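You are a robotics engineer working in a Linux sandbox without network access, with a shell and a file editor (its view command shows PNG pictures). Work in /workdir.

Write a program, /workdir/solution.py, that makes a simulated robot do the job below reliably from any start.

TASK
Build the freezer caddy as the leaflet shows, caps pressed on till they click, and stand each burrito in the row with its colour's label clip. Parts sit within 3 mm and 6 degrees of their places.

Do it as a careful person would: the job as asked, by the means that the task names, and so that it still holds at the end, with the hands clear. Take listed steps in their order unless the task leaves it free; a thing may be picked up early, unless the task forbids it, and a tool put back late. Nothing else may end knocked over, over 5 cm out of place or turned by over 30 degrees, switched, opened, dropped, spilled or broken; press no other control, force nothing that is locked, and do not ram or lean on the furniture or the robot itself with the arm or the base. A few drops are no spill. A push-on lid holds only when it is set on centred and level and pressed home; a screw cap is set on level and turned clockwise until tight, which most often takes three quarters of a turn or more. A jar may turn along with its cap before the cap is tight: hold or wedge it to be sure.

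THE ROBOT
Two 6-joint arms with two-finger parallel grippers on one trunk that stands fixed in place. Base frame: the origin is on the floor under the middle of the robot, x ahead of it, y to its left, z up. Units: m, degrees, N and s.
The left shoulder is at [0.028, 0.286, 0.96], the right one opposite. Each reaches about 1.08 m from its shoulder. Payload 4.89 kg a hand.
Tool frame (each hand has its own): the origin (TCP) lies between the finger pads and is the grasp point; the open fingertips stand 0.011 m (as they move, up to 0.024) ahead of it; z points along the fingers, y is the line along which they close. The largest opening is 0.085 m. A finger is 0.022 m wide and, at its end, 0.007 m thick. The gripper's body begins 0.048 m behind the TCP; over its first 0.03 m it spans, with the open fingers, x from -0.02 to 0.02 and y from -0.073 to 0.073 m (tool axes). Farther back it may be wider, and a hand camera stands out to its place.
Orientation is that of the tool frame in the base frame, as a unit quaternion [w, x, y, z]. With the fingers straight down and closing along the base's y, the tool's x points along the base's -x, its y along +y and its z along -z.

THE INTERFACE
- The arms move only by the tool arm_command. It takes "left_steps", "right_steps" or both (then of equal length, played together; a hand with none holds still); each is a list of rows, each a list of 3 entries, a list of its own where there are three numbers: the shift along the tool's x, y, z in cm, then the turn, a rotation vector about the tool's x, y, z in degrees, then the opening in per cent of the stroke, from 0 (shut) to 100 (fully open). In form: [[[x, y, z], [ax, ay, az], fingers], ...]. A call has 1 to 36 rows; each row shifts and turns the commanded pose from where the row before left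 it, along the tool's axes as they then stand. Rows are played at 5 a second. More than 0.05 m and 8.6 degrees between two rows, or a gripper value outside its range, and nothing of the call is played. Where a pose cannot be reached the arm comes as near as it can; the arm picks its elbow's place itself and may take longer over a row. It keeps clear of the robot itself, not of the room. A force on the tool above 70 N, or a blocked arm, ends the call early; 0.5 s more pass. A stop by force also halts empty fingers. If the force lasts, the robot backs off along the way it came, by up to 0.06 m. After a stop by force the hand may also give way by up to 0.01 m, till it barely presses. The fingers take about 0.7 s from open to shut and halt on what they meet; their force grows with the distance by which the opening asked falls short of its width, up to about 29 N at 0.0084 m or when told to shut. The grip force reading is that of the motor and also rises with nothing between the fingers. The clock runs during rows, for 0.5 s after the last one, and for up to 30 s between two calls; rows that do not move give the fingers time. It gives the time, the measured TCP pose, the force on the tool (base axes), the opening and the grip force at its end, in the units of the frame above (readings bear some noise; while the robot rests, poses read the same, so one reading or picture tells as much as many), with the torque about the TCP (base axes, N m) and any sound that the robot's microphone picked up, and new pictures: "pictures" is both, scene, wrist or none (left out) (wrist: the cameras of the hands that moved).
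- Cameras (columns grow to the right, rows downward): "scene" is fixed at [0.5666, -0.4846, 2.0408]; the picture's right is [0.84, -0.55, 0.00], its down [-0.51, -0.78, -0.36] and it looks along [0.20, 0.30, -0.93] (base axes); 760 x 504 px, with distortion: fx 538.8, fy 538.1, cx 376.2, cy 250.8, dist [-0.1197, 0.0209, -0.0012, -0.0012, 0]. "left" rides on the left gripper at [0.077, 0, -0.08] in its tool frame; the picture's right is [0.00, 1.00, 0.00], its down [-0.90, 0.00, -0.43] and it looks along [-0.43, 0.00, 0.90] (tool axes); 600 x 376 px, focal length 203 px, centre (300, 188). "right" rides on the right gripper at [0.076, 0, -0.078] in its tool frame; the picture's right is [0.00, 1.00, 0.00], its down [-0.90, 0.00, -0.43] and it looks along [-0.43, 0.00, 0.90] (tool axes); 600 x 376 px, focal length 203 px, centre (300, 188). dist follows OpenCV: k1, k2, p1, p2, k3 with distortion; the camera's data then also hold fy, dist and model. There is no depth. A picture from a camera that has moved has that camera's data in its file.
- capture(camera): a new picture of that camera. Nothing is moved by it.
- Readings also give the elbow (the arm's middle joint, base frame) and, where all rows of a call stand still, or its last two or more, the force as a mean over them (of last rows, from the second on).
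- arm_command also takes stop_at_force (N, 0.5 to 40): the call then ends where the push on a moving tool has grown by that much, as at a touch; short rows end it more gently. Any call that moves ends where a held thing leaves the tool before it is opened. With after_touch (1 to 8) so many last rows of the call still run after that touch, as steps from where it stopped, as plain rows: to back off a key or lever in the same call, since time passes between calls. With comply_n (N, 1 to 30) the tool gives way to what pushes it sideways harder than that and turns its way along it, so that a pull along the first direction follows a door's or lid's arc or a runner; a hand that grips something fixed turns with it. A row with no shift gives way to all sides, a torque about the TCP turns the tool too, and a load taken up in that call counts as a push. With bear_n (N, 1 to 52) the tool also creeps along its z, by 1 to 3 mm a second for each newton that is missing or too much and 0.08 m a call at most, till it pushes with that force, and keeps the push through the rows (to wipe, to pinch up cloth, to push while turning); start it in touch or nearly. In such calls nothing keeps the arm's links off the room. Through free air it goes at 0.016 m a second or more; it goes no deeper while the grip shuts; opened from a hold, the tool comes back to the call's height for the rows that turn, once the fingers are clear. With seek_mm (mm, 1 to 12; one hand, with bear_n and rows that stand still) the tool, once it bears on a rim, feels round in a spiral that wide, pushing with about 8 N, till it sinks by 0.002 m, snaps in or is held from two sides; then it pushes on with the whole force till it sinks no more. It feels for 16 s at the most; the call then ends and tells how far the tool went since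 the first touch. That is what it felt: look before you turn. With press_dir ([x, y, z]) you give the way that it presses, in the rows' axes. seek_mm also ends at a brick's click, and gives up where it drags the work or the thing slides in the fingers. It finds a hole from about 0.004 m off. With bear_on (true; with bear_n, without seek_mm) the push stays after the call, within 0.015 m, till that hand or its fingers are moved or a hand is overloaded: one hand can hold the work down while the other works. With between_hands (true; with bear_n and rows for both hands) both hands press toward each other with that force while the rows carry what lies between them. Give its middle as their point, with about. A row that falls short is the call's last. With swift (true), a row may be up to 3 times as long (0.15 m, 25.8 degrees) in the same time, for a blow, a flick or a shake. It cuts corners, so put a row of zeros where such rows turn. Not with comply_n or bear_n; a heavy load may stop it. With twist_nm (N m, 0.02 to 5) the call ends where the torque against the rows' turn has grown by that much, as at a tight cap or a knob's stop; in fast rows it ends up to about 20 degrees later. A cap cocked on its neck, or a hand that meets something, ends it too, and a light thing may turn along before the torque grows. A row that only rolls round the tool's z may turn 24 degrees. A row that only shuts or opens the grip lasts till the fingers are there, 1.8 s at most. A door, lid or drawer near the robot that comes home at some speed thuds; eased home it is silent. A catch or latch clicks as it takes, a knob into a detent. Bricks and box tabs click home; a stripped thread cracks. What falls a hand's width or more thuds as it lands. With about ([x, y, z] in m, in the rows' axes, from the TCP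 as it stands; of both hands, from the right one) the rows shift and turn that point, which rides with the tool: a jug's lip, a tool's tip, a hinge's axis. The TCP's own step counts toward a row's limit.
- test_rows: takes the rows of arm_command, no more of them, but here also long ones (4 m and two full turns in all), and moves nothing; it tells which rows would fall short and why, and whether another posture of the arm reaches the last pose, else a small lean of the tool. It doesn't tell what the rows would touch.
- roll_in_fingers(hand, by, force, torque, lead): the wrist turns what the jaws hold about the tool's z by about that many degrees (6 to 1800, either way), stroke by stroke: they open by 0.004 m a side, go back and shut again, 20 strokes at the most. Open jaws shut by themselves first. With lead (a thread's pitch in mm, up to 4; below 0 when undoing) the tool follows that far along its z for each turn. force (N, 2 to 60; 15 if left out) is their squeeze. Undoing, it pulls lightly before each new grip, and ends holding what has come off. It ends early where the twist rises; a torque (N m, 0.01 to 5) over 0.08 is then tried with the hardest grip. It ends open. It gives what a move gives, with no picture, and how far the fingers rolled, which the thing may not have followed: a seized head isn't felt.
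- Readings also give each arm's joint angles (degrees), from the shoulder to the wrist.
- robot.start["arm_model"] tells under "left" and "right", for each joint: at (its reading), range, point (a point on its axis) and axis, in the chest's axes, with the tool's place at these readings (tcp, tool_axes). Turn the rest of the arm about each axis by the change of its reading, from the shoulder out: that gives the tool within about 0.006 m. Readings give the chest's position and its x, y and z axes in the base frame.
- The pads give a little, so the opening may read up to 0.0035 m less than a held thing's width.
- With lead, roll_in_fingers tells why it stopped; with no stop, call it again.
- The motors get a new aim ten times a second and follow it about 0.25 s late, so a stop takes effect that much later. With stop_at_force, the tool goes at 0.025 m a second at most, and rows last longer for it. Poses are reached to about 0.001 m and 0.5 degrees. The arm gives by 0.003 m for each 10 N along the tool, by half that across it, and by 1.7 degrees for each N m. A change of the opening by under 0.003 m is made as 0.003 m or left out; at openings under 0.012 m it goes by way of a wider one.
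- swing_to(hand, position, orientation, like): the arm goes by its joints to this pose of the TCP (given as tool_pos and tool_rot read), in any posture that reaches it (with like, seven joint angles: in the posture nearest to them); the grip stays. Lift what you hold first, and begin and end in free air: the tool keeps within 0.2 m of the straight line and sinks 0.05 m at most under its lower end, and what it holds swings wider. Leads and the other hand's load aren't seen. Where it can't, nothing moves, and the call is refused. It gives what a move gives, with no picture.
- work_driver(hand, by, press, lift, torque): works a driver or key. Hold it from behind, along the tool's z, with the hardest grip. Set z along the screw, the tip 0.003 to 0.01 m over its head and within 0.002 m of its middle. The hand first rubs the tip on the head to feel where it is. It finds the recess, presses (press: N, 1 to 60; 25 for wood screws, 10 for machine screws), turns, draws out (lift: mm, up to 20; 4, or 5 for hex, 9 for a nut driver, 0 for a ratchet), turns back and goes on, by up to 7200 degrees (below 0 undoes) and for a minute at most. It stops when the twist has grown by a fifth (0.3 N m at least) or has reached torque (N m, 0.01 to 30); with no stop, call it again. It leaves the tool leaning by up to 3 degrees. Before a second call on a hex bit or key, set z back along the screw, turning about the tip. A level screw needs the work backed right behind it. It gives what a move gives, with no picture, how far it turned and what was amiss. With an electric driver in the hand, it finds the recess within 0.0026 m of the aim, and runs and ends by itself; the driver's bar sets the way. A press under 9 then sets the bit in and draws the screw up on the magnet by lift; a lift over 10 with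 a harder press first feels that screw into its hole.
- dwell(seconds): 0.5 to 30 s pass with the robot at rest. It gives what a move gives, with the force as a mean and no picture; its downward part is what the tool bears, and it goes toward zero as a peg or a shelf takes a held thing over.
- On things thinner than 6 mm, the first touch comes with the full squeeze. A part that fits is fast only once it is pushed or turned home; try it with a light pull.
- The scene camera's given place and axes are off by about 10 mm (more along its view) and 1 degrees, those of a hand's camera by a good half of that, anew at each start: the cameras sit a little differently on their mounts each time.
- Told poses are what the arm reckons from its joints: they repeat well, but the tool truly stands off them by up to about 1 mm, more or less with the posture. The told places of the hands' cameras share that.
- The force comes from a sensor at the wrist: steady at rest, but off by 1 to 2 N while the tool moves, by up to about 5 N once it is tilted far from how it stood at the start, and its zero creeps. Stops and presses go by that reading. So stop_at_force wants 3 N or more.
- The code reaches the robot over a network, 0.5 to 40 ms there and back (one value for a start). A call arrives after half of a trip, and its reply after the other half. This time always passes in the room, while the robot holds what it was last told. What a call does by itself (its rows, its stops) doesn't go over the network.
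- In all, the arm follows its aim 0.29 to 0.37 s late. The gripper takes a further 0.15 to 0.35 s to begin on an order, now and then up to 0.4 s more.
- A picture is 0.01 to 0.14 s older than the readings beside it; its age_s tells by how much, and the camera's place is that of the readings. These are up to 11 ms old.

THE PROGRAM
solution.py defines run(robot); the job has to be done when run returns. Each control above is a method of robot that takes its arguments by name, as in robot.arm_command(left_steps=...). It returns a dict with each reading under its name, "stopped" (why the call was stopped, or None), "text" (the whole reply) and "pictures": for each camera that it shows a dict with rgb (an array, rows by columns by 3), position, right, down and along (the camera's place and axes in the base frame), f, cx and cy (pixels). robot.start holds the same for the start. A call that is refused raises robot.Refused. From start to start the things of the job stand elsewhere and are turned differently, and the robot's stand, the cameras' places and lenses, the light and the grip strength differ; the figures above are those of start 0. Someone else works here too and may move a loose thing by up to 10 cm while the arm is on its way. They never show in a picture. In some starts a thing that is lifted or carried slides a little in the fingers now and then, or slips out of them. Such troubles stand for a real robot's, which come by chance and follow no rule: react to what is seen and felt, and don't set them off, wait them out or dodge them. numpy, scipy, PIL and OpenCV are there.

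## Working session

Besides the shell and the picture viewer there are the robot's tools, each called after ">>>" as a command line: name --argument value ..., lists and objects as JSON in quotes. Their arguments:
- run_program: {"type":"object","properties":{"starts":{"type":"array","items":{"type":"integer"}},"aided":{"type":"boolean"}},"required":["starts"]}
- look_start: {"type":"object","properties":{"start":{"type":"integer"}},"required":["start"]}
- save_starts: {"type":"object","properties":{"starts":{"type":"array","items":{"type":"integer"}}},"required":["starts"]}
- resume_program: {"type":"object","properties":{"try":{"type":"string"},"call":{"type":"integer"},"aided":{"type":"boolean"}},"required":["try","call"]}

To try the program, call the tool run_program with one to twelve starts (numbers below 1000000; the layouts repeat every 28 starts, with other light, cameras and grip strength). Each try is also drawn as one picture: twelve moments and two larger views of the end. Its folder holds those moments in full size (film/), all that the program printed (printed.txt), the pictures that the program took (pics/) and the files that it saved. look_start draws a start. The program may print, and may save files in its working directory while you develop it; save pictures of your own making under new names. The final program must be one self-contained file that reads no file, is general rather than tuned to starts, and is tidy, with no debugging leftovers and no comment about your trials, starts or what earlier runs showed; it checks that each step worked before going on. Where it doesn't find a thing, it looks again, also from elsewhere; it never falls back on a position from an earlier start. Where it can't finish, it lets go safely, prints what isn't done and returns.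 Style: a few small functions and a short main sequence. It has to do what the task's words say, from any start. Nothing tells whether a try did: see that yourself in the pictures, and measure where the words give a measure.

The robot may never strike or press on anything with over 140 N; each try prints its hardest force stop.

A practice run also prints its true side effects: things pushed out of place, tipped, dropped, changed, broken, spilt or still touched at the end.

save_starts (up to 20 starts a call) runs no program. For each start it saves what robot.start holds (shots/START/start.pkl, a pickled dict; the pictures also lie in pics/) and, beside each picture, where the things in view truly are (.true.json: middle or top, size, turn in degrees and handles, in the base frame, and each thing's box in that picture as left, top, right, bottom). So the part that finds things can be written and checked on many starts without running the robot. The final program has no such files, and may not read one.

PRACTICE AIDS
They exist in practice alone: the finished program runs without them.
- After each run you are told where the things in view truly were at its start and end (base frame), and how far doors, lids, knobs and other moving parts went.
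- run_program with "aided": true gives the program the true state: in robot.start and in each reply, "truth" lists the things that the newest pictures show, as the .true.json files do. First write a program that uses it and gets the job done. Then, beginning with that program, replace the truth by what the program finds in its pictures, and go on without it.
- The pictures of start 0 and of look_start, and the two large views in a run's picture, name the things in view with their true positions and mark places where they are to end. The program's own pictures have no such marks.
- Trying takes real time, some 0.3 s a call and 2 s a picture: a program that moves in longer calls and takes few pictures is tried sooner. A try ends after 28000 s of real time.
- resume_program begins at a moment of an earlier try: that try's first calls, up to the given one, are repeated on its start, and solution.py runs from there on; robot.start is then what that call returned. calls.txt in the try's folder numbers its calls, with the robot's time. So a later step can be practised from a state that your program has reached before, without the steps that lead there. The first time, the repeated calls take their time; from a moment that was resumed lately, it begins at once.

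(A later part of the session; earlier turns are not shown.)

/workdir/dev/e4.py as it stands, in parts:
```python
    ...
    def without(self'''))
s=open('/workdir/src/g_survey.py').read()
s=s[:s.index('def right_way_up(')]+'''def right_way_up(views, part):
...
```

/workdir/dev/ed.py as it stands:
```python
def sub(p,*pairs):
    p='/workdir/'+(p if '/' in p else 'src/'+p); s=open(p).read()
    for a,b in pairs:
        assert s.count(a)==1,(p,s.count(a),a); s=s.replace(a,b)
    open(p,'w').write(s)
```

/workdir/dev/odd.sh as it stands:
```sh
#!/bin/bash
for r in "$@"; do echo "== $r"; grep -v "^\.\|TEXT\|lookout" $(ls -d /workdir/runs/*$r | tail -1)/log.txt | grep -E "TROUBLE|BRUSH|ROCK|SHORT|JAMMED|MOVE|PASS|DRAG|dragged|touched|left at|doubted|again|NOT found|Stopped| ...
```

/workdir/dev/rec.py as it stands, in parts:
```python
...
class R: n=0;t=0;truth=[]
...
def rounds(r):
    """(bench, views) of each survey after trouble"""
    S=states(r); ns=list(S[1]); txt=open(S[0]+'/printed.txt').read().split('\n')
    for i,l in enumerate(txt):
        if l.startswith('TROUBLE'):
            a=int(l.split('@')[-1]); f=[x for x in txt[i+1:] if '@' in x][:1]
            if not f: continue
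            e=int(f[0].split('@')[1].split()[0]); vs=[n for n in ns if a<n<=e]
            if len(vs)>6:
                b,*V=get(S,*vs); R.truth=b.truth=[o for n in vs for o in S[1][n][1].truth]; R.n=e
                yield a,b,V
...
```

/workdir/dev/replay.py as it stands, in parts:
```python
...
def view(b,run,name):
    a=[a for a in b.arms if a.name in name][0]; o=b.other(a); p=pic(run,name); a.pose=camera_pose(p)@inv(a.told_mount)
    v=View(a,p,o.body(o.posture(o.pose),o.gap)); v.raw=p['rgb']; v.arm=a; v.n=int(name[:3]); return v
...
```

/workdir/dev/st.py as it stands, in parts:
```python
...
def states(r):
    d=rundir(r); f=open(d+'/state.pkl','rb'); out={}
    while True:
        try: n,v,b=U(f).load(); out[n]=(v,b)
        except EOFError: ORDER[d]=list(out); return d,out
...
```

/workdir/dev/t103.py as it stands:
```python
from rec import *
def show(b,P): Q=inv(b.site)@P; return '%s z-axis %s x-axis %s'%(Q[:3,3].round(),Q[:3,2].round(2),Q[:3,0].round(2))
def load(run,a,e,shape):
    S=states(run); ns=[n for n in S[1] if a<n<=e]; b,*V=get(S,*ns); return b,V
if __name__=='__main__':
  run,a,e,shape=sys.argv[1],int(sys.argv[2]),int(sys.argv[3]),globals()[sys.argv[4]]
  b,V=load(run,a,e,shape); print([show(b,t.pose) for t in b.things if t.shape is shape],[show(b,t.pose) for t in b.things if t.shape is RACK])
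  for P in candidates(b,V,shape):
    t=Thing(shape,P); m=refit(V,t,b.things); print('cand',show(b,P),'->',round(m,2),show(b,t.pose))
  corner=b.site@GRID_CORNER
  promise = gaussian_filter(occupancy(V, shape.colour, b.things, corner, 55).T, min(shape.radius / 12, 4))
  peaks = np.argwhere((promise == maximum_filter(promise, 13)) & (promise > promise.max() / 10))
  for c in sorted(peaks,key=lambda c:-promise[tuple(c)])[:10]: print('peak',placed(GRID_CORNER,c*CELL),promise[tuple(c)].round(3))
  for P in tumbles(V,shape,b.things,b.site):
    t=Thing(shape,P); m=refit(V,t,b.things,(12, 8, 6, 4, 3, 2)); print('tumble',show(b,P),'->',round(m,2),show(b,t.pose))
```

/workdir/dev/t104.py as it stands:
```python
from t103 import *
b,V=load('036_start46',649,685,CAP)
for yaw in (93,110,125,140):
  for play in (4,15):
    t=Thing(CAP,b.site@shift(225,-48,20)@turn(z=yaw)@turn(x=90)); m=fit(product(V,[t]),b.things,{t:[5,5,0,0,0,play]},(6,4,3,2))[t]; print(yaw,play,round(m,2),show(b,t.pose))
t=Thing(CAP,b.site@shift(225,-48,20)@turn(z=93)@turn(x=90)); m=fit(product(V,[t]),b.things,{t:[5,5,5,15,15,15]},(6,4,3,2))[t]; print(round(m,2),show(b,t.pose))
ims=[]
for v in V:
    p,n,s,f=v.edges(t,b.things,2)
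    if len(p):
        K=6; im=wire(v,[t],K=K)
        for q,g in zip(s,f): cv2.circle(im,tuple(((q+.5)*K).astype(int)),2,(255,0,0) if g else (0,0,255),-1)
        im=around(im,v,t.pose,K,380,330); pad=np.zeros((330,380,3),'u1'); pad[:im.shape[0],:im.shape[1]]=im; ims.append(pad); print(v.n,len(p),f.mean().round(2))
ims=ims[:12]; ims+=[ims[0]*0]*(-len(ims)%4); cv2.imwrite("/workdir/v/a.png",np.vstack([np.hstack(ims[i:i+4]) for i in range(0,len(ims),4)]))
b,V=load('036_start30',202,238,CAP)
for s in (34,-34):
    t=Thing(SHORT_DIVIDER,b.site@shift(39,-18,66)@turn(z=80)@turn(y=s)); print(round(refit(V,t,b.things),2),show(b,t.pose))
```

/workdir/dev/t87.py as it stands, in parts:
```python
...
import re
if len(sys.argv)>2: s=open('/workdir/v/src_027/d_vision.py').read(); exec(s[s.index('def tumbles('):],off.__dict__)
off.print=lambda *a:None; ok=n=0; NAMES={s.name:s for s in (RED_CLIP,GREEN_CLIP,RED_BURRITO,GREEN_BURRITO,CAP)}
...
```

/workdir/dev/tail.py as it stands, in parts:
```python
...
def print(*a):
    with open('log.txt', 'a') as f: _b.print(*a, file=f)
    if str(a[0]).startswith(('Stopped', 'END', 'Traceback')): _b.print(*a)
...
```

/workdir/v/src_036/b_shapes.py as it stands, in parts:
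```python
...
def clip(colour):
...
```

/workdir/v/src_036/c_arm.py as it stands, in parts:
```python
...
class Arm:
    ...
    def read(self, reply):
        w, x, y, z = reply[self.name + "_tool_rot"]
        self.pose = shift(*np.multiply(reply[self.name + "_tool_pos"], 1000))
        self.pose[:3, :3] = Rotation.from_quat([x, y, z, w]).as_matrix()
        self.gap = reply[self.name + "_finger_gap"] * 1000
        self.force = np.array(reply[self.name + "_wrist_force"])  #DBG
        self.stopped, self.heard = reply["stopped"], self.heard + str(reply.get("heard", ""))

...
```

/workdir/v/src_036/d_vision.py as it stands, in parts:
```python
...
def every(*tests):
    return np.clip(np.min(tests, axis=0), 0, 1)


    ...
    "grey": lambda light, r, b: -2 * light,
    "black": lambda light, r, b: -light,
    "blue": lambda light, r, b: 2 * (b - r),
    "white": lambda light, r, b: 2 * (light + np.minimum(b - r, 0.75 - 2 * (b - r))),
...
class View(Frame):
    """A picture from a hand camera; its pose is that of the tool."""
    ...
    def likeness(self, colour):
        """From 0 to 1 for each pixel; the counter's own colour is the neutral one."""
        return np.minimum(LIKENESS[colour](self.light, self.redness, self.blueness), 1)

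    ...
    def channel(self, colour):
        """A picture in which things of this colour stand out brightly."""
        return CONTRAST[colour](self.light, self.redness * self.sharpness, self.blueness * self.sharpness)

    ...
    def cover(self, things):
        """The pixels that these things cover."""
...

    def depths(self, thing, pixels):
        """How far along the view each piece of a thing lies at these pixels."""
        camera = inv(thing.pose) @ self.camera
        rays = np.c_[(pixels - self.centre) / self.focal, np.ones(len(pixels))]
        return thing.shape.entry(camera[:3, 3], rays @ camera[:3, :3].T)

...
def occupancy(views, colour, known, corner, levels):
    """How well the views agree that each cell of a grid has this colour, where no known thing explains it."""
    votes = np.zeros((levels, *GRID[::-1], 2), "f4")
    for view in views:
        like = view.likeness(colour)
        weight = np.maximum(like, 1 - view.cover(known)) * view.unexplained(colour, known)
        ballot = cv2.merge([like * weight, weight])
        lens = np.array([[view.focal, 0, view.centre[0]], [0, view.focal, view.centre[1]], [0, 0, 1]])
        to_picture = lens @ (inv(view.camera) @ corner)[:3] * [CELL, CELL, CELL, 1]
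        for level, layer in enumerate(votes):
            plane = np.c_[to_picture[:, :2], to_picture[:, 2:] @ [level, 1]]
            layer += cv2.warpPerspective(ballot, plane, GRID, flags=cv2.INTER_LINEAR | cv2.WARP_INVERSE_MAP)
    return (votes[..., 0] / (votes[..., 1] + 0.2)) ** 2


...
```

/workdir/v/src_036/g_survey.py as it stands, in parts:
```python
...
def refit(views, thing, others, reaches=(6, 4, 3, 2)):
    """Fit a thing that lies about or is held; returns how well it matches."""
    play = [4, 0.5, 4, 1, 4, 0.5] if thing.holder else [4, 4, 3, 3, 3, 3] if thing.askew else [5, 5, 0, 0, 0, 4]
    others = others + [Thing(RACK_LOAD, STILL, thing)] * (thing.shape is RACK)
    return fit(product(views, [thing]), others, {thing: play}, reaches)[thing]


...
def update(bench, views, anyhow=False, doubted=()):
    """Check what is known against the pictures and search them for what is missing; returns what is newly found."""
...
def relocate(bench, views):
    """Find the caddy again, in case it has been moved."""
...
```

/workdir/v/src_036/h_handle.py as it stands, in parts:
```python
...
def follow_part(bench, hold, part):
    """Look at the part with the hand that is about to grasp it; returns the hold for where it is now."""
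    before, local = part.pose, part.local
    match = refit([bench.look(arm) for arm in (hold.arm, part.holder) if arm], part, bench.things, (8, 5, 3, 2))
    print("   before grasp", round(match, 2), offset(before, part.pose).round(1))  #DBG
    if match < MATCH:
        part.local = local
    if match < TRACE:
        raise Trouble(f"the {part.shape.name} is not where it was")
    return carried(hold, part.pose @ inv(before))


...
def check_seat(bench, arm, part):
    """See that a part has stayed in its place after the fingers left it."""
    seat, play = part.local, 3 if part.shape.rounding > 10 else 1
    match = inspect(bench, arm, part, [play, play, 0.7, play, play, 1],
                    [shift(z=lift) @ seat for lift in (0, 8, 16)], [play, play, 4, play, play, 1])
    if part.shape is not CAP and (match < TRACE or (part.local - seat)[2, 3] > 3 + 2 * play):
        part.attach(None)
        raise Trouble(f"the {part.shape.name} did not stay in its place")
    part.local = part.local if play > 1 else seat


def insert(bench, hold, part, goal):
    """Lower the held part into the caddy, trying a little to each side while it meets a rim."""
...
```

View /workdir/v/a.png

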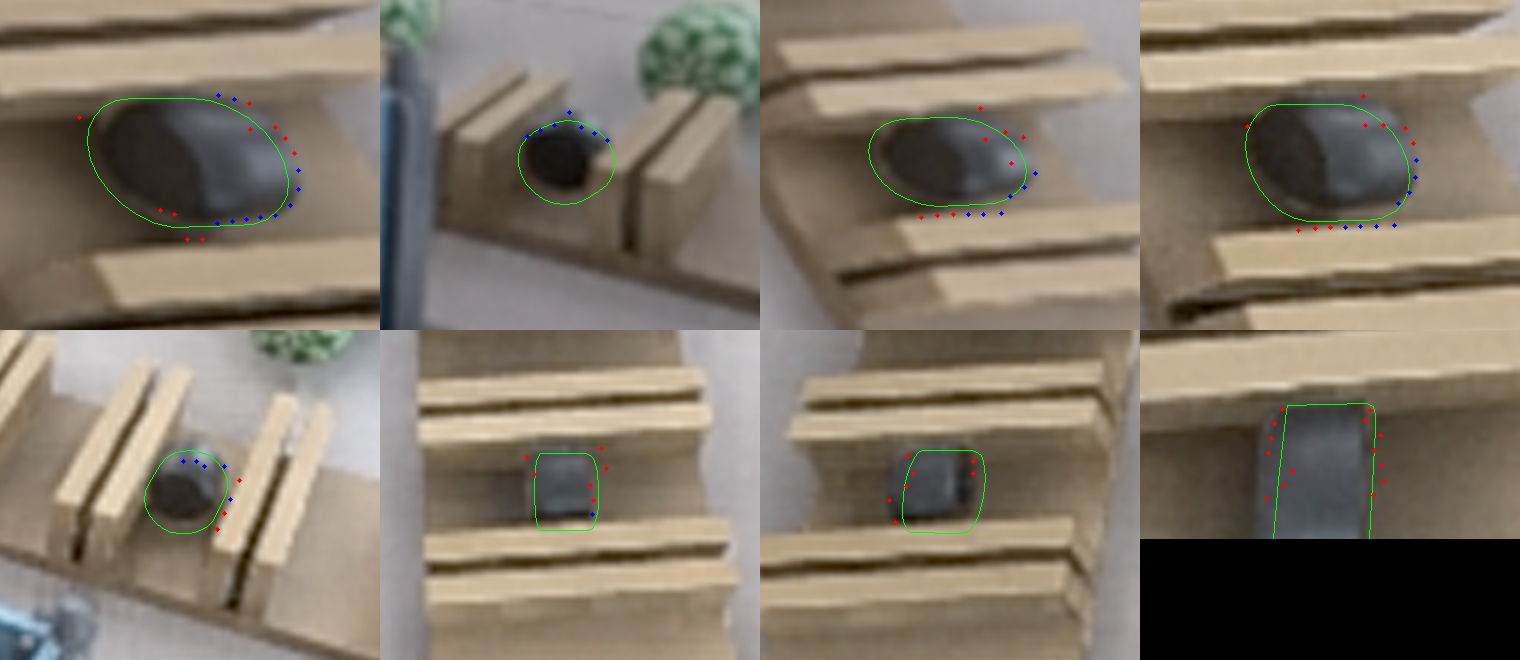

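```bash
cd /workdir; python - <<'E'
import sys; sys.path.insert(0,'dev')
from ed import sub
sub('d_vision.py',
("""    "black": lambda light, r, b: -light,
""","""    "black": lambda light, r, b: -light - np.clip(r - b, 0, 0.5),
"""),
('''    def depths(self, thing, pixels):
''','''    def clues(self, colour, known):
        """The likeness to a colour. White lies in the shade within the caddy, where anything pale counts for it."""
        if colour != "white":
            return self.likeness(colour)
        caddy = cv2.erode(self.cover(thing for thing in known if thing.shape.colour in ("grey", "blue")), np.ones((5, 5)))
        return np.maximum(self.likeness(colour), caddy * every(self.likeness("pale"), (self.light - 0.55) / 0.15))

    def depths(self, thing, pixels):
'''),
("""        like = view.likeness(colour)
        weight""","""        like = view.clues(colour, known)
        weight"""),
("""    like = view.likeness(colour)
    unlike""","""    like = view.clues(colour, known)
    unlike"""))
E
cd v; export OMP_NUM_THREADS=1; (python ../dev/t103.py 036_start30 202 238 SHORT_DIVIDER > o1.txt 2>&1 &);  python ../dev/t104.py | head -9; python ../dev/t103.py 036_start46 649 685 CAP | head -20; grep -v "^cand" o1.txt | head -22
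```

```text
93 4 0.66 [224. -48.  20.] z-axis [1.   0.04 0.  ] x-axis [-0.04  1.    0.  ]
93 15 0.65 [224. -48.  20.] z-axis [1.   0.01 0.  ] x-axis [-0.01  1.    0.  ]
110 4 0.55 [223. -49.  20.] z-axis [0.94 0.34 0.  ] x-axis [-0.34  0.94  0.  ]
110 15 0.57 [223. -48.  20.] z-axis [0.99 0.17 0.  ] x-axis [-0.17  0.99  0.  ]
125 4 0.46 [224. -49.  20.] z-axis [0.87 0.49 0.  ] x-axis [-0.49  0.87  0.  ]
125 15 0.53 [224. -49.  20.] z-axis [0.93 0.36 0.  ] x-axis [-0.36  0.93  0.  ]
140 4 0.44 [224. -48.  20.] z-axis [0.72 0.7  0.  ] x-axis [-0.7   0.72  0.  ]
140 15 0.47 [224. -49.  20.] z-axis [0.92 0.4  0.  ] x-axis [-0.4   0.92  0.  ]
0.63 [224. -48.  20.] z-axis [1.   0.06 0.01] x-axis [-0.06  0.99  0.09]
['[-86.  56.  80.] z-axis [-0. -0.  1.] x-axis [ 0.23  0.97 -0.  ]', '[-83. -60.  80.] z-axis [0. 0. 1.] x-axis [-0.03  1.   -0.  ]', '[86. 60. 80.] z-axis [-0. -0.  1.] x-axis [-0.03  1.   -0.  ]'] ['[-230.  -29.    0.] z-axis [0. 0. 1.] x-axis [ 1.   -0.04  0.  ]', '[227. -52.   0.] z-axis [0. 0. 1.] x-axis [1.   0.06 0.  ]']
cand [234. -45.   8.] z-axis [0. 0. 1.] x-axis [0.12 0.99 0.  ] -> 0.37 [236. -46.   8.] z-axis [0. 0. 1.] x-axis [0.1  0.99 0.  ]
cand [228. -45.  12.] z-axis [-0.95 -0.3   0.  ] x-axis [ 0.3  -0.95  0.  ] -> 0.53 [230. -47.  12.] z-axis [-0.97 -0.24  0.  ] x-axis [ 0.24 -0.97  0.  ]
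cand [234. -45.  16.] z-axis [0. 0. 1.] x-axis [0.12 0.99 0.  ] -> 0.43 [227. -48.  16.] z-axis [0. 0. 1.] x-axis [0.1  0.99 0.  ]
cand [228. -45.  20.] z-axis [-0.95 -0.3   0.  ] x-axis [ 0.3  -0.95  0.  ] -> 0.56 [223. -48.  20.] z-axis [-0.97 -0.26  0.  ] x-axis [ 0.26 -0.97  0.  ]
peak [225. -48.  18.] 0.911
peak [-381.  -51.    3.] 0.806
peak [ -33. -225.  162.] 0.739
peak [-150. -207.  156.] 0.702
peak [ 27. 342. 120.] 0.664
peak [-258. -219.  147.] 0.662
peak [ -6. 255. 162.] 0.609
peak [-255. -207.    0.] 0.607
peak [-225. -213.    6.] 0.6
peak [-165. -186.    6.] 0.589
tumble [224. -48.  23.] z-axis [-0.14 -0.82  0.55] x-axis [ 0.97 -0.    0.25] -> 0.48 [223. -49.  20.] z-axis [-0.08 -0.83  0.56] x-axis [0.97 0.05 0.22]
tumble [224. -48.  22.] z-axis [ 0.28 -0.63  0.72] x-axis [-0.46  0.57  0.68] -> 0.49 [224. -49.  20.] z-axis [ 0.21 -0.61  0.76] x-axis [-0.48  0.61  0.63]
tumble [224. -48.  22.] z-axis [ 0.27 -0.64  0.72] x-axis [-0.48  0.56  0.67] -> 0.52 [224. -49.  20.] z-axis [ 0.2  -0.61  0.76] x-axis [-0.49  0.61  0.62]
tumble [224. -48.  22.] z-axis [ 0.26 -0.63  0.73] x-axis [-0.48  0.57  0.67] -> 0.49 [224. -49.  20.] z-axis [ 0.19 -0.62  0.76] x-axis [-0.5   0.61  0.62]
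tumble [223. -49.  23.] z-axis [ 0.85 -0.45  0.28] x-axis [ 0.1  -0.4  -0.91] -> 0.5 [225. -48.  20.] z-axis [ 0.9  -0.39  0.19] x-axis [ 0.04 -0.37 -0.93]
```

```bash
cd /workdir/v; sleep 5; grep -v "^cand" o1.txt | head -22; cat ../dev/t13.py | head -40
```

```text
['[229. -13.  38.] z-axis [0. 0. 1.] x-axis [1.   0.01 0.  ]'] ['[229. -38.   0.] z-axis [0. 0. 1.] x-axis [1.   0.01 0.  ]', '[-221.  -45.    0.] z-axis [0. 0. 1.] x-axis [1.   0.02 0.  ]']
peak [72. 12. 33.] 0.83
peak [387. -57.  81.] 0.692
peak [ -3. -39.   0.] 0.688
peak [ 402. -114.   81.] 0.67
peak [ 474. -162.    0.] 0.605
peak [  78. -162.    0.] 0.563
peak [ 249. -123.   93.] 0.539
peak [282. -75.  99.] 0.498
peak [ 657. -144.   18.] 0.495
peak [ 210. -165.    0.] 0.472
tumble [ 37. -26.  77.] z-axis [0.14 0.59 0.79] x-axis [ 0.09  0.79 -0.61] -> 0.72 [ 39. -18.  66.] z-axis [0.09 0.55 0.83] x-axis [ 0.14  0.82 -0.56]
tumble [ 38. -18.  69.] z-axis [-0.13 -0.57 -0.81] x-axis [-0.12 -0.81  0.58] -> 0.45 [ 39. -17.  66.] z-axis [-0.1  -0.55 -0.83] x-axis [-0.14 -0.82  0.55]
tumble [ 50. -11.  30.] z-axis [ 0.06 -0.82  0.57] x-axis [-0.1   0.56  0.82] -> 0.39 [54. -1. 22.] z-axis [-0.1  -0.93  0.35] x-axis [-0.15  0.36  0.92]
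tumble [ 50. -18.  36.] z-axis [ 0.17 -0.88  0.45] x-axis [-0.13  0.43  0.89] -> 0.37 [ 49. -19.  34.] z-axis [-0.08 -0.93  0.35] x-axis [-0.12  0.36  0.93]
tumble [43. -7. 51.] z-axis [0.29 0.93 0.24] x-axis [ 0.03  0.24 -0.97] -> 0.12 [42. -3. 58.] z-axis [0.28 0.84 0.47] x-axis [ 0.05  0.48 -0.88]
tumble [380. -51.  88.] z-axis [0.06 0.24 0.97] x-axis [-0.14  0.96 -0.23] -> 0.06 [381. -47.  94.] z-axis [0.08 0.09 0.99] x-axis [-0.14  0.99 -0.08]
tumble [380. -51.  88.] z-axis [0.04 0.24 0.97] x-axis [-0.19  0.95 -0.23] -> 0.06 [382. -48.  92.] z-axis [0.05 0.09 0.99] x-axis [-0.19  0.98 -0.08]
tumble [423. -48.  79.] z-axis [ 0.06  0.02 -1.  ] x-axis [-0.15  0.99  0.02] -> 0.16 [418. -46.  79.] z-axis [ 0.06  0.05 -1.  ] x-axis [-0.06  1.    0.05]
tumble [423. -48.  78.] z-axis [ 0.06  0.02 -1.  ] x-axis [-0.15  0.99  0.02] -> 0.16 [417. -39.  80.] z-axis [ 0.06  0.04 -1.  ] x-axis [-0.05  1.    0.03]
tumble [360. -31.  84.] z-axis [ 0.02  0.05 -1.  ] x-axis [ 0.32 -0.95 -0.04] -> 0.13 [352. -37.  87.] z-axis [-0.02  0.25 -0.97] x-axis [ 0.36 -0.9  -0.24]
tumble [ 36. -33.  84.] z-axis [0.14 0.62 0.78] x-axis [ 0.11  0.77 -0.63] -> 0.71 [ 39. -18.  66.] z-axis [0.09 0.55 0.83] x-axis [ 0.14  0.82 -0.56]
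from off import *
def describe(b,t): return ''
def err(t,TT):
    c=[o for o in TT if o.shape.name.split()[-1]==t.shape.name.split()[-1] and (o.shape is t.shape or 'clip' in o.shape.name)]
    if t.shape is RACK: c=[Thing(RACK,o.pose@shift(0,-75*np.sign(o.pose[0,1]),-38)) for o in (max([t for t in TT if t.shape is SIDE_PANEL],key=lambda t:t.pose[0,3]),[t for t in TT if t.shape is LONG_DIVIDER][0])]
    if not c: return ''
    o=min(c,key=lambda o:norm(o.pose[:3,3]-t.pose[:3,3])); d=o.pose[:3,:3].T@(t.pose[:3,3]-o.pose[:3,3]); y=(np.degrees(np.arctan2(t.pose[1,0],t.pose[0,0])-np.arctan2(o.pose[1,0],o.pose[0,0]))+90)%180-90
    lie=' top%+.0f'%np.degrees(np.arctan2(t.pose[1,2],t.pose[0,2])) if 'clip' in t.shape.name and t.pose[2,2]<.5 else ''
    return ('(%.0f %.0f %.0f|%.0f)'%(*d,y) if norm(d)>2.5 or abs(y)>2.5 else '')+lie
def world(k):
    arms,V=load(k); b=Bench(FakeRobot(k)); b.arms=list(arms.values())
    base=Thing(BASE,next(guesses([V[0],V[8]],BASE,[],b.site))); q=refit([V[0],V[8]],base,[],(12,8,5)); b.base,b.site=base,base.pose
    leaflet=Thing(LEAFLET,b.site@shift(0,171)@turn(x=-30)); b.things+=[base,leaflet,Thing(LEAFLET_FOOT,turn(x=30),leaflet)]
    qs=[calibrate(base,a,[v for v in V if v.arm is a][:5]) for a in b.arms[::-1]]
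    vs=[v for i,v in enumerate(V) if i%8!=4]; update(b,vs); return b,vs,[q]+qs
if __name__=='__main__':
  import off; off.describe=describe; off.print=lambda *a,**k:None
  for k in [int(a) for a in sys.argv[1:]] or LOGS:
    t0=time.time(); b,vs,qs=world(k); TT=true_things(k)
    print(k,round(time.time()-t0),np.round(qs,2),len(b.things),' '.join('%s%.0f%s'%(t.shape.name[0]+t.shape.name.split()[-1][0],100*refit(vs,t,b.things,(2,)),err(t,TT)) for t in b.things[4:]),flush=True)
    pickle.dump([(t.shape.name,t.pose) for t in b.things],open('world%d.pkl'%k,'wb'))
```

```bash
cd /workdir; python - <<'E'
import sys; sys.path.insert(0,'dev')
from ed import sub
sub('g_survey.py',
("""    play = [4, 0.5, 4, 1, 4, 0.5] if thing.holder else [4, 4, 3, 3, 3, 3] if thing.askew else [5, 5, 0, 0, 0, 4]
""","""    spin = max(160 / thing.shape.radius, 3.5)
    play = [4, 4, 3, spin, spin, spin] if thing.askew else [5, 5, 0, 0, 0, spin]
"""),
("""{thing: play}, reaches)[thing]""","""{thing: [4, 0.5, 4, 1, 4, 0.5] if thing.holder else play}, reaches)[thing]"""))
E
cat > dev/t105.py <<'E'
# replay the first survey after each slip
from rec import *
import re,gc
def rounds2(r):
    S=states(r); ns=list(S[1]); f=S[0]+'/log.txt'; txt=open(f if os.path.exists(f) else S[0]+'/printed.txt').read().split('\n')
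    for i,l in enumerate(txt):
        if l.startswith('TROUBLE') and ('slipped' in l or 'not where' in l or 'did not stay' in l):
            a=int(l.split('@')[-1]); f=[x for x in txt[i+1:] if '@' in x][:1]
            if not f: continue
            e=int(f[0].split('@')[1].split()[0]); vs=[n for n in ns if a<n<=e][:14]
            if len(vs)>6:
                b,*V=get(S,*vs); R.truth=b.truth=[o for n in vs for o in S[1][n][1].truth]; R.n=e
                old=[x for x in txt[i+1:i+12] if 'found again' in x and '@%d'%e in x]
                yield a,b,V,old
                for v in V: v.light=v.redness=v.blueness=v.sharpness=v.raw=None
                View.likeness.cache_clear(); View.channel.cache_clear(); gc.collect()
out=[]; off.print=lambda *a:out.append(' '.join(map(str,a)))
for r in sys.argv[1:]:
  for a,b,V,old in rounds2(r):
    out.clear(); t0=time.time(); relocate(b,V); update(b,V,True)
    for l in out:
        if 'found' in l: print(r,a,re.sub(r' +',' ',re.sub(r'@\d+ t\d+|found again|tilt.*','',l)),'%.0fs'%(time.time()-t0),'| old',[re.findall(r'\[([\d.]+)',x)[0] for x in old],flush=True)
E
cd v; export OMP_NUM_THREADS=1; (python ../dev/t105.py 036_start37 036_start46 035_start12 035_start25 033_start6 033_start20 > o1.txt 2>&1 &); timeout 570 python ../dev/t105.py 036_start51 035_start16 033_start1 033_start16 034_start123 034_start125 > o2.txt 2>&1; cat o1.txt o2.txt
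```

```text
036_start37 53  side panel [0.65 0.64 0.53 0.52] (-222 -32 38 up+z yaw 1) TRUE[-0.4 0.4 0. ]  12s | old ['0.64']
036_start37 141  side panel [0.83 0.73 0.73 0.72] askew (-5 -63 42 up+z yaw 1) TRUE[ 0.3 -0.1 0.1]  14s | old ['0.83']
036_start37 323  cap [0.78 0.58 0.57 0.57] (-103 -156 8 up+z yaw -74)  22s | old ['0.79']
036_start37 476  cap [0.98 0.89 0.8 0.76] (176 104 8 up+z yaw -21)  22s | old ['0.98']
036_start37 602  green clip [0.83 0.82 0.81 0.81] askew (258 136 3 up-y yaw 129) TRUE[-1.6 -0.7 1.7]  25s | old ['0.81']
036_start37 704  red burrito [0.5 0.46 0.46 0.45] (-128 -97 21 up+y yaw -86) TRUE[ 0.7 -0.1 2. ]  26s | old ['0.51']
036_start37 788  red burrito [0.67 0.6 0.6 0.6 ] (-287 100 21 up+y yaw -24) TRUE[ 0.2 -1.4 0. ]  22s | old ['0.68']
036_start37 875  red burrito [0.53 0.53 0.53 0.53] askew (-136 -84 24 up-y yaw -65) TRUE[ 0.4 -0.2 -0.7]  24s | old ['0.53']
036_start46 72  side panel [0.93 0.92 0.84 0.82] (-191 31 38 up+z yaw -2) TRUE[0.2 1. 0. ]  14s | old ['0.93']
036_start46 155  end panel [0.97 0.86 0.86 0.86] (-115 -99 2 up+y yaw 145) TRUE[-0.5 0.2 0. ]  13s | old ['0.97']
036_start46 277  rack [0.44 0.44 0.44 0.44] (220 -48 0 up+z yaw -2)  24s | old ['0.44', '0.82']
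036_start46 277  short divider [0.82 0.82 0.45 0.44] askew (187 -94 34 up+y yaw 11) TRUE[-0.1 -0.3 -0.4]  24s | old ['0.44', '0.82']
036_start46 479  cap [1. 0.79 0.72 0.69] (-107 -136 8 up+z yaw -76)  21s | old ['1.']
036_start46 565  cap [0.82 0.71 0.69 0.51] (120 -46 8 up+z yaw 65)  22s | old ['0.79']
036_start46 649  cap [0.55 0.55 0.53 0.49] (231 -47 12 up+y yaw 93)  22s | old ['0.26', '0.3']
036_start46 807  red clip [0.82 0.77 0.76 0.69] askew (4 -55 72 up+z yaw 1) TRUE[ 0.3 -0. 0.6]  36s | old ['0.83', '0.27']
036_start46 807  cap [0.66 0.61 0.58 0.54] (224 -48 20 up+y yaw -86)  36s | old ['0.83', '0.27']
036_start46 922  red burrito [0.74 0.68 0.68 0.68] (-330 -90 21 up+y yaw -4) TRUE[-0.3 0.4 0. ]  37s | old ['0.74', '0.25']
036_start46 922  cap [0.56 0.53 0.45 0.44] (224 -48 20 up+y yaw -85)  37s | old ['0.74', '0.25']
036_start46 1005  red burrito [0.66 0.62 0.62 0.62] (-144 -2 21 up+y yaw -85) TRUE[0.2 1.2 0. ]  40s | old ['0.65', '0.26']
036_start46 1005  cap [0.58 0.53 0.5 0.49] (223 -48 20 up+y yaw -93)  40s | old ['0.65', '0.26']
036_start46 1132  green burrito [0.77 0.71 0.7 0.7 ] (346 -48 21 up+y yaw -4) TRUE[ 0.6 -0.3 0. ]  34s | old ['0.76', '0.25']
036_start46 1132  cap [0.57 0.44 0.44 0.42] (224 -48 20 up+y yaw -89)  34s | old ['0.76', '0.25']
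036_start46 1238  green burrito [0.73 0.6 0.48 0.37] askew (55 30 67 up+z yaw 2) TRUE[-2.1 -0.4 0.4]  32s | old ['0.74', '0.28']
036_start46 1238  cap [0.58 0.52 0.5 0.46] (224 -48 20 up+y yaw -88)  32s | old ['0.74', '0.28']
035_start12 51  side panel [0.81 0.81 0.8 0.8 ] askew (-167 0 39 up+z yaw 179) TRUE[ 0.3 -0.8 1.2]  18s | old ['0.81']
035_start12 133  side panel [0.83 0.83 0.83 0.83] askew (-108 -20 53 up+z yaw 178) TRUE[-0.2 0.3 -0.5]  19s | old ['0.83']
035_start12 218  end panel [0.85 0.85 0.85 0.85] askew (-183 -46 34 up+y yaw -152) TRUE[0.1 0.2 0.1]  13s | old ['0.85']
035_start12 318  end panel [0.84 0.84 0.84 0.83] askew (-130 -104 18 up+y yaw 172) TRUE[ 0.3 -0.6 -0.3]  13s | old ['0.84']
035_start12 417  short divider [0.76 0.76 0.75 0.39] askew (218 -60 29 up+y yaw -0) TRUE[-0.5 -0.4 0.1]  19s | old ['0.76']
036_start51 51  side panel [0.9 0.82 0.82 0.81] (-181 12 38 up+z yaw -1) TRUE[-0.2 0.1 0. ]  14s | old ['0.9']
036_start51 207  end panel [0.85 0.85 0.85 0.85] askew (-152 -21 28 up+y yaw 159) TRUE[-0.5 0.2 -1.1]  20s | old ['0.85']
036_start51 349  long divider [0.78 0.39 0.39 0.39] askew (124 16 74 up+z yaw 176) TRUE[-0.1 0.4 -0.8]  28s | old ['0.29', '0.29']
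036_start51 481  cap [1. 0.89 0.89 0.76] (-111 -98 8 up+z yaw -73)  21s | old ['1.']
036_start51 539  cap [0.99 0.87 0.81 0.81] (-62 -137 8 up+z yaw -73)  22s | old ['0.99']
036_start51 723  red clip [0.91 0.81 0.77 0.77] askew (0 -55 73 up+z yaw -0) TRUE[-0.2 -0.1 -0.3]  21s | old ['0.91']
036_start51 787  green clip [0.76 0.75 0.75 0.74] (366 79 5 up+y yaw 105) TRUE[4.2 2.6 0. ]  22s | old ['0.76']
036_start51 1023  red burrito [0.5 0.49 0.49 0.49] askew (-7 -9 95 up+y yaw 74) TRUE[ 0.9 -0.6 -0.1]  27s | old ['0.49']
036_start51 1136  green burrito [0.9 0.69 0.54 0.52] askew (-38 9 94 up-x yaw 170) TRUE[-2.3 -0.2 -1.2]  21s | old ['0.9']
036_start51 1199  green burrito [0.65 0.49 0.49 0.48] askew (-129 37 57 up+z yaw -111) TRUE[-0.1 0.7 -2.6]  26s | old ['0.65']
036_start51 1286  green burrito [0.72 0.7 0.7 0.7 ] (121 45 21 up+y yaw -67) TRUE[-1.3 0. 0. ]  25s | old ['0.72']
036_start51 1489  green burrito [0.82 0.68 0.65 0.64] (128 29 21 up+y yaw -114) TRUE[-0.1 0.3 0. ]  25s | old ['0.68']
035_start16 52  side panel [0.74 0.74 0.74 0.74] askew (-179 -8 31 up-y yaw -180) TRUE[ 0.3 -0.3 -0.2]  16s | old ['0.74']
035_start16 134  side panel [0.78 0.78 0.78 0.78] askew (-81 -41 42 up+z yaw -178) TRUE[-0.5 -0.2 -1.1]  22s | old ['0.79']
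035_start16 215  end panel [0.86 0.86 0.86 0.86] askew (-156 -26 23 up-y yaw -0) TRUE[ 0. -0.8 -0.8]  17s | old ['0.86']
035_start16 319  end panel [0.84 0.83 0.83 0.83] askew (-134 -50 9 up-y yaw -87) TRUE[-0.1 -0.8 -0.8]  22s | old ['0.84']
035_start16 396  end panel [0.91 0.79 0.79 0.78] (-136 -109 2 up+y yaw 99) TRUE[-0.5 -0.6 0. ]  20s | old ['0.91']
035_start16 493  short divider [0.8 0.8 0.8 0.8] askew (128 -61 33 up+z yaw 26) TRUE[-0.1 -0.1 -0.3]  21s | old ['0.8']
035_start16 578  short divider [0.77 0.77 0.76 0.52] askew (106 21 47 up+x yaw -162) TRUE[ 0.3 -0. -0.3]  23s | old ['0.76']
035_start16 731  long divider [0.79 0.79 0.79 0.79] askew (166 15 33 up+y yaw 150) TRUE[ 0.2 -1.2 -0.9]  28s | old ['0.79']
033_start1 54  side panel [0.88 0.87 0.87 0.87] askew (-57 14 14 up-y yaw 179) TRUE[-0.5 0.4 0.2]  19s | old ['0.88']
033_start1 153  side panel [0.85 0.85 0.84 0.84] askew (-46 -1 14 up-y yaw 1) TRUE[-0.7 0. 0.5]  18s | old ['0.85']
033_start1 253  end panel [0.84 0.8 0.8 0.78] (-128 -82 2 up+y yaw 116) TRUE[0.8 0.5 0. ]  14s | old ['0.84']
033_start1 336  end panel [0.78 0.78 0.78 0.78] askew (-153 -77 22 up+y yaw 167) TRUE[ 0.4 -0.1 1. ]  15s | old ['0.79']
033_start1 480  short divider [0.83 0.83 0.83 0.83] askew (48 -131 13 up+y yaw -155) TRUE[-1.1 -0.2 0.3]  31s | old ['0.84', '0.78']
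033_start1 480  cap [0.77 0.77 0.41 0.25] (92 -115 8 up+z yaw 76)  31s | old ['0.84', '0.78']
```

```bash
cd /workdir && pkill -f t105; ls; ls src; wc -l src/*.py; cat build.py; cat dev/lint.py
```

```text
build.py
dev
pics
runs
shots
solution.py
src
start0
tr.py
v
a_geometry.py
b_shapes.py
c_arm.py
d_vision.py
e_plan.py
f_bench.py
g_survey.py
h_handle.py
  100 src/a_geometry.py
  213 src/b_shapes.py
  161 src/c_arm.py
  307 src/d_vision.py
  212 src/e_plan.py
  108 src/f_bench.py
  136 src/g_survey.py
  413 src/h_handle.py
 1650 total
import glob,sys,pickle,base64
s=''.join(open(f).read() for f in sorted(glob.glob('/workdir/src/*.py')))
if 'final' in sys.argv: s=''.join(l for l in s.splitlines(True) if '#DBG' not in l)
else:
    cfg=eval('dict(%s)'%','.join(sys.argv[1:]))
    if 'run' in cfg:
        sys.path.insert(0,'/workdir/dev'); import st
        f=open(st.rundir(cfg['run'])+'/state.pkl','rb')
        while True:
            a=f.tell(); n=st.U(f).load()[0]
            if n==cfg['n']: b=f.tell(); f.seek(a); cfg['state']=base64.b64encode(f.read(b-a)); break
    s+='\n_CFG = %r\n'%cfg+open('/workdir/dev/tail.py').read()
    if cfg.get('p'): s=s.replace('[0, 35, -30, 15, 50, -15, 0]','[0, 35, -30, 15]')
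open('/workdir/solution.py','w').write(s); compile(s,'s','exec'); print(len(s.splitlines()),'lines')
import ast,collections
s=open('/workdir/solution.py').read(); t=ast.parse(s)
uses=collections.Counter([n.id for n in ast.walk(t) if isinstance(n,ast.Name) and isinstance(n.ctx,ast.Load)]+[n.attr for n in ast.walk(t) if isinstance(n,ast.Attribute) and isinstance(n.ctx,ast.Load)])
defs=[n.name for n in ast.walk(t) if isinstance(n,(ast.FunctionDef,ast.ClassDef))]+[n.id for n in ast.walk(t) if isinstance(n,ast.Name) and isinstance(n.ctx,ast.Store)]+[a.asname or a.name for n in ast.walk(t) if isinstance(n,(ast.Import,ast.ImportFrom)) for a in n.names]+[n.attr for n in ast.walk(t) if isinstance(n,ast.Attribute) and isinstance(n.ctx,ast.Store)]
print('unused',sorted({d for d in defs if not uses[d]}))
for f in ast.walk(t):
    if isinstance(f,ast.FunctionDef):
        loads={n.id for n in ast.walk(f) if isinstance(n,ast.Name) and isinstance(n.ctx,ast.Load)}
        u=[a for a in [a.arg for a in f.args.args]+[n.id for n in ast.walk(f) if isinstance(n,ast.Name) and isinstance(n.ctx,ast.Store)] if a not in loads and a not in('_','self')]
        if u: print(f.name,u)
        if f.end_lineno-f.lineno>=24: print('long',f.name,f.end_lineno-f.lineno+1)
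for i,l in enumerate(s.splitlines(),1):
    if len(l)>120: print(i,len(l),l.strip()[:60])
print(len(s.splitlines()),'lines',sum(isinstance(f,ast.FunctionDef) for f in ast.walk(t)),'functions')
```

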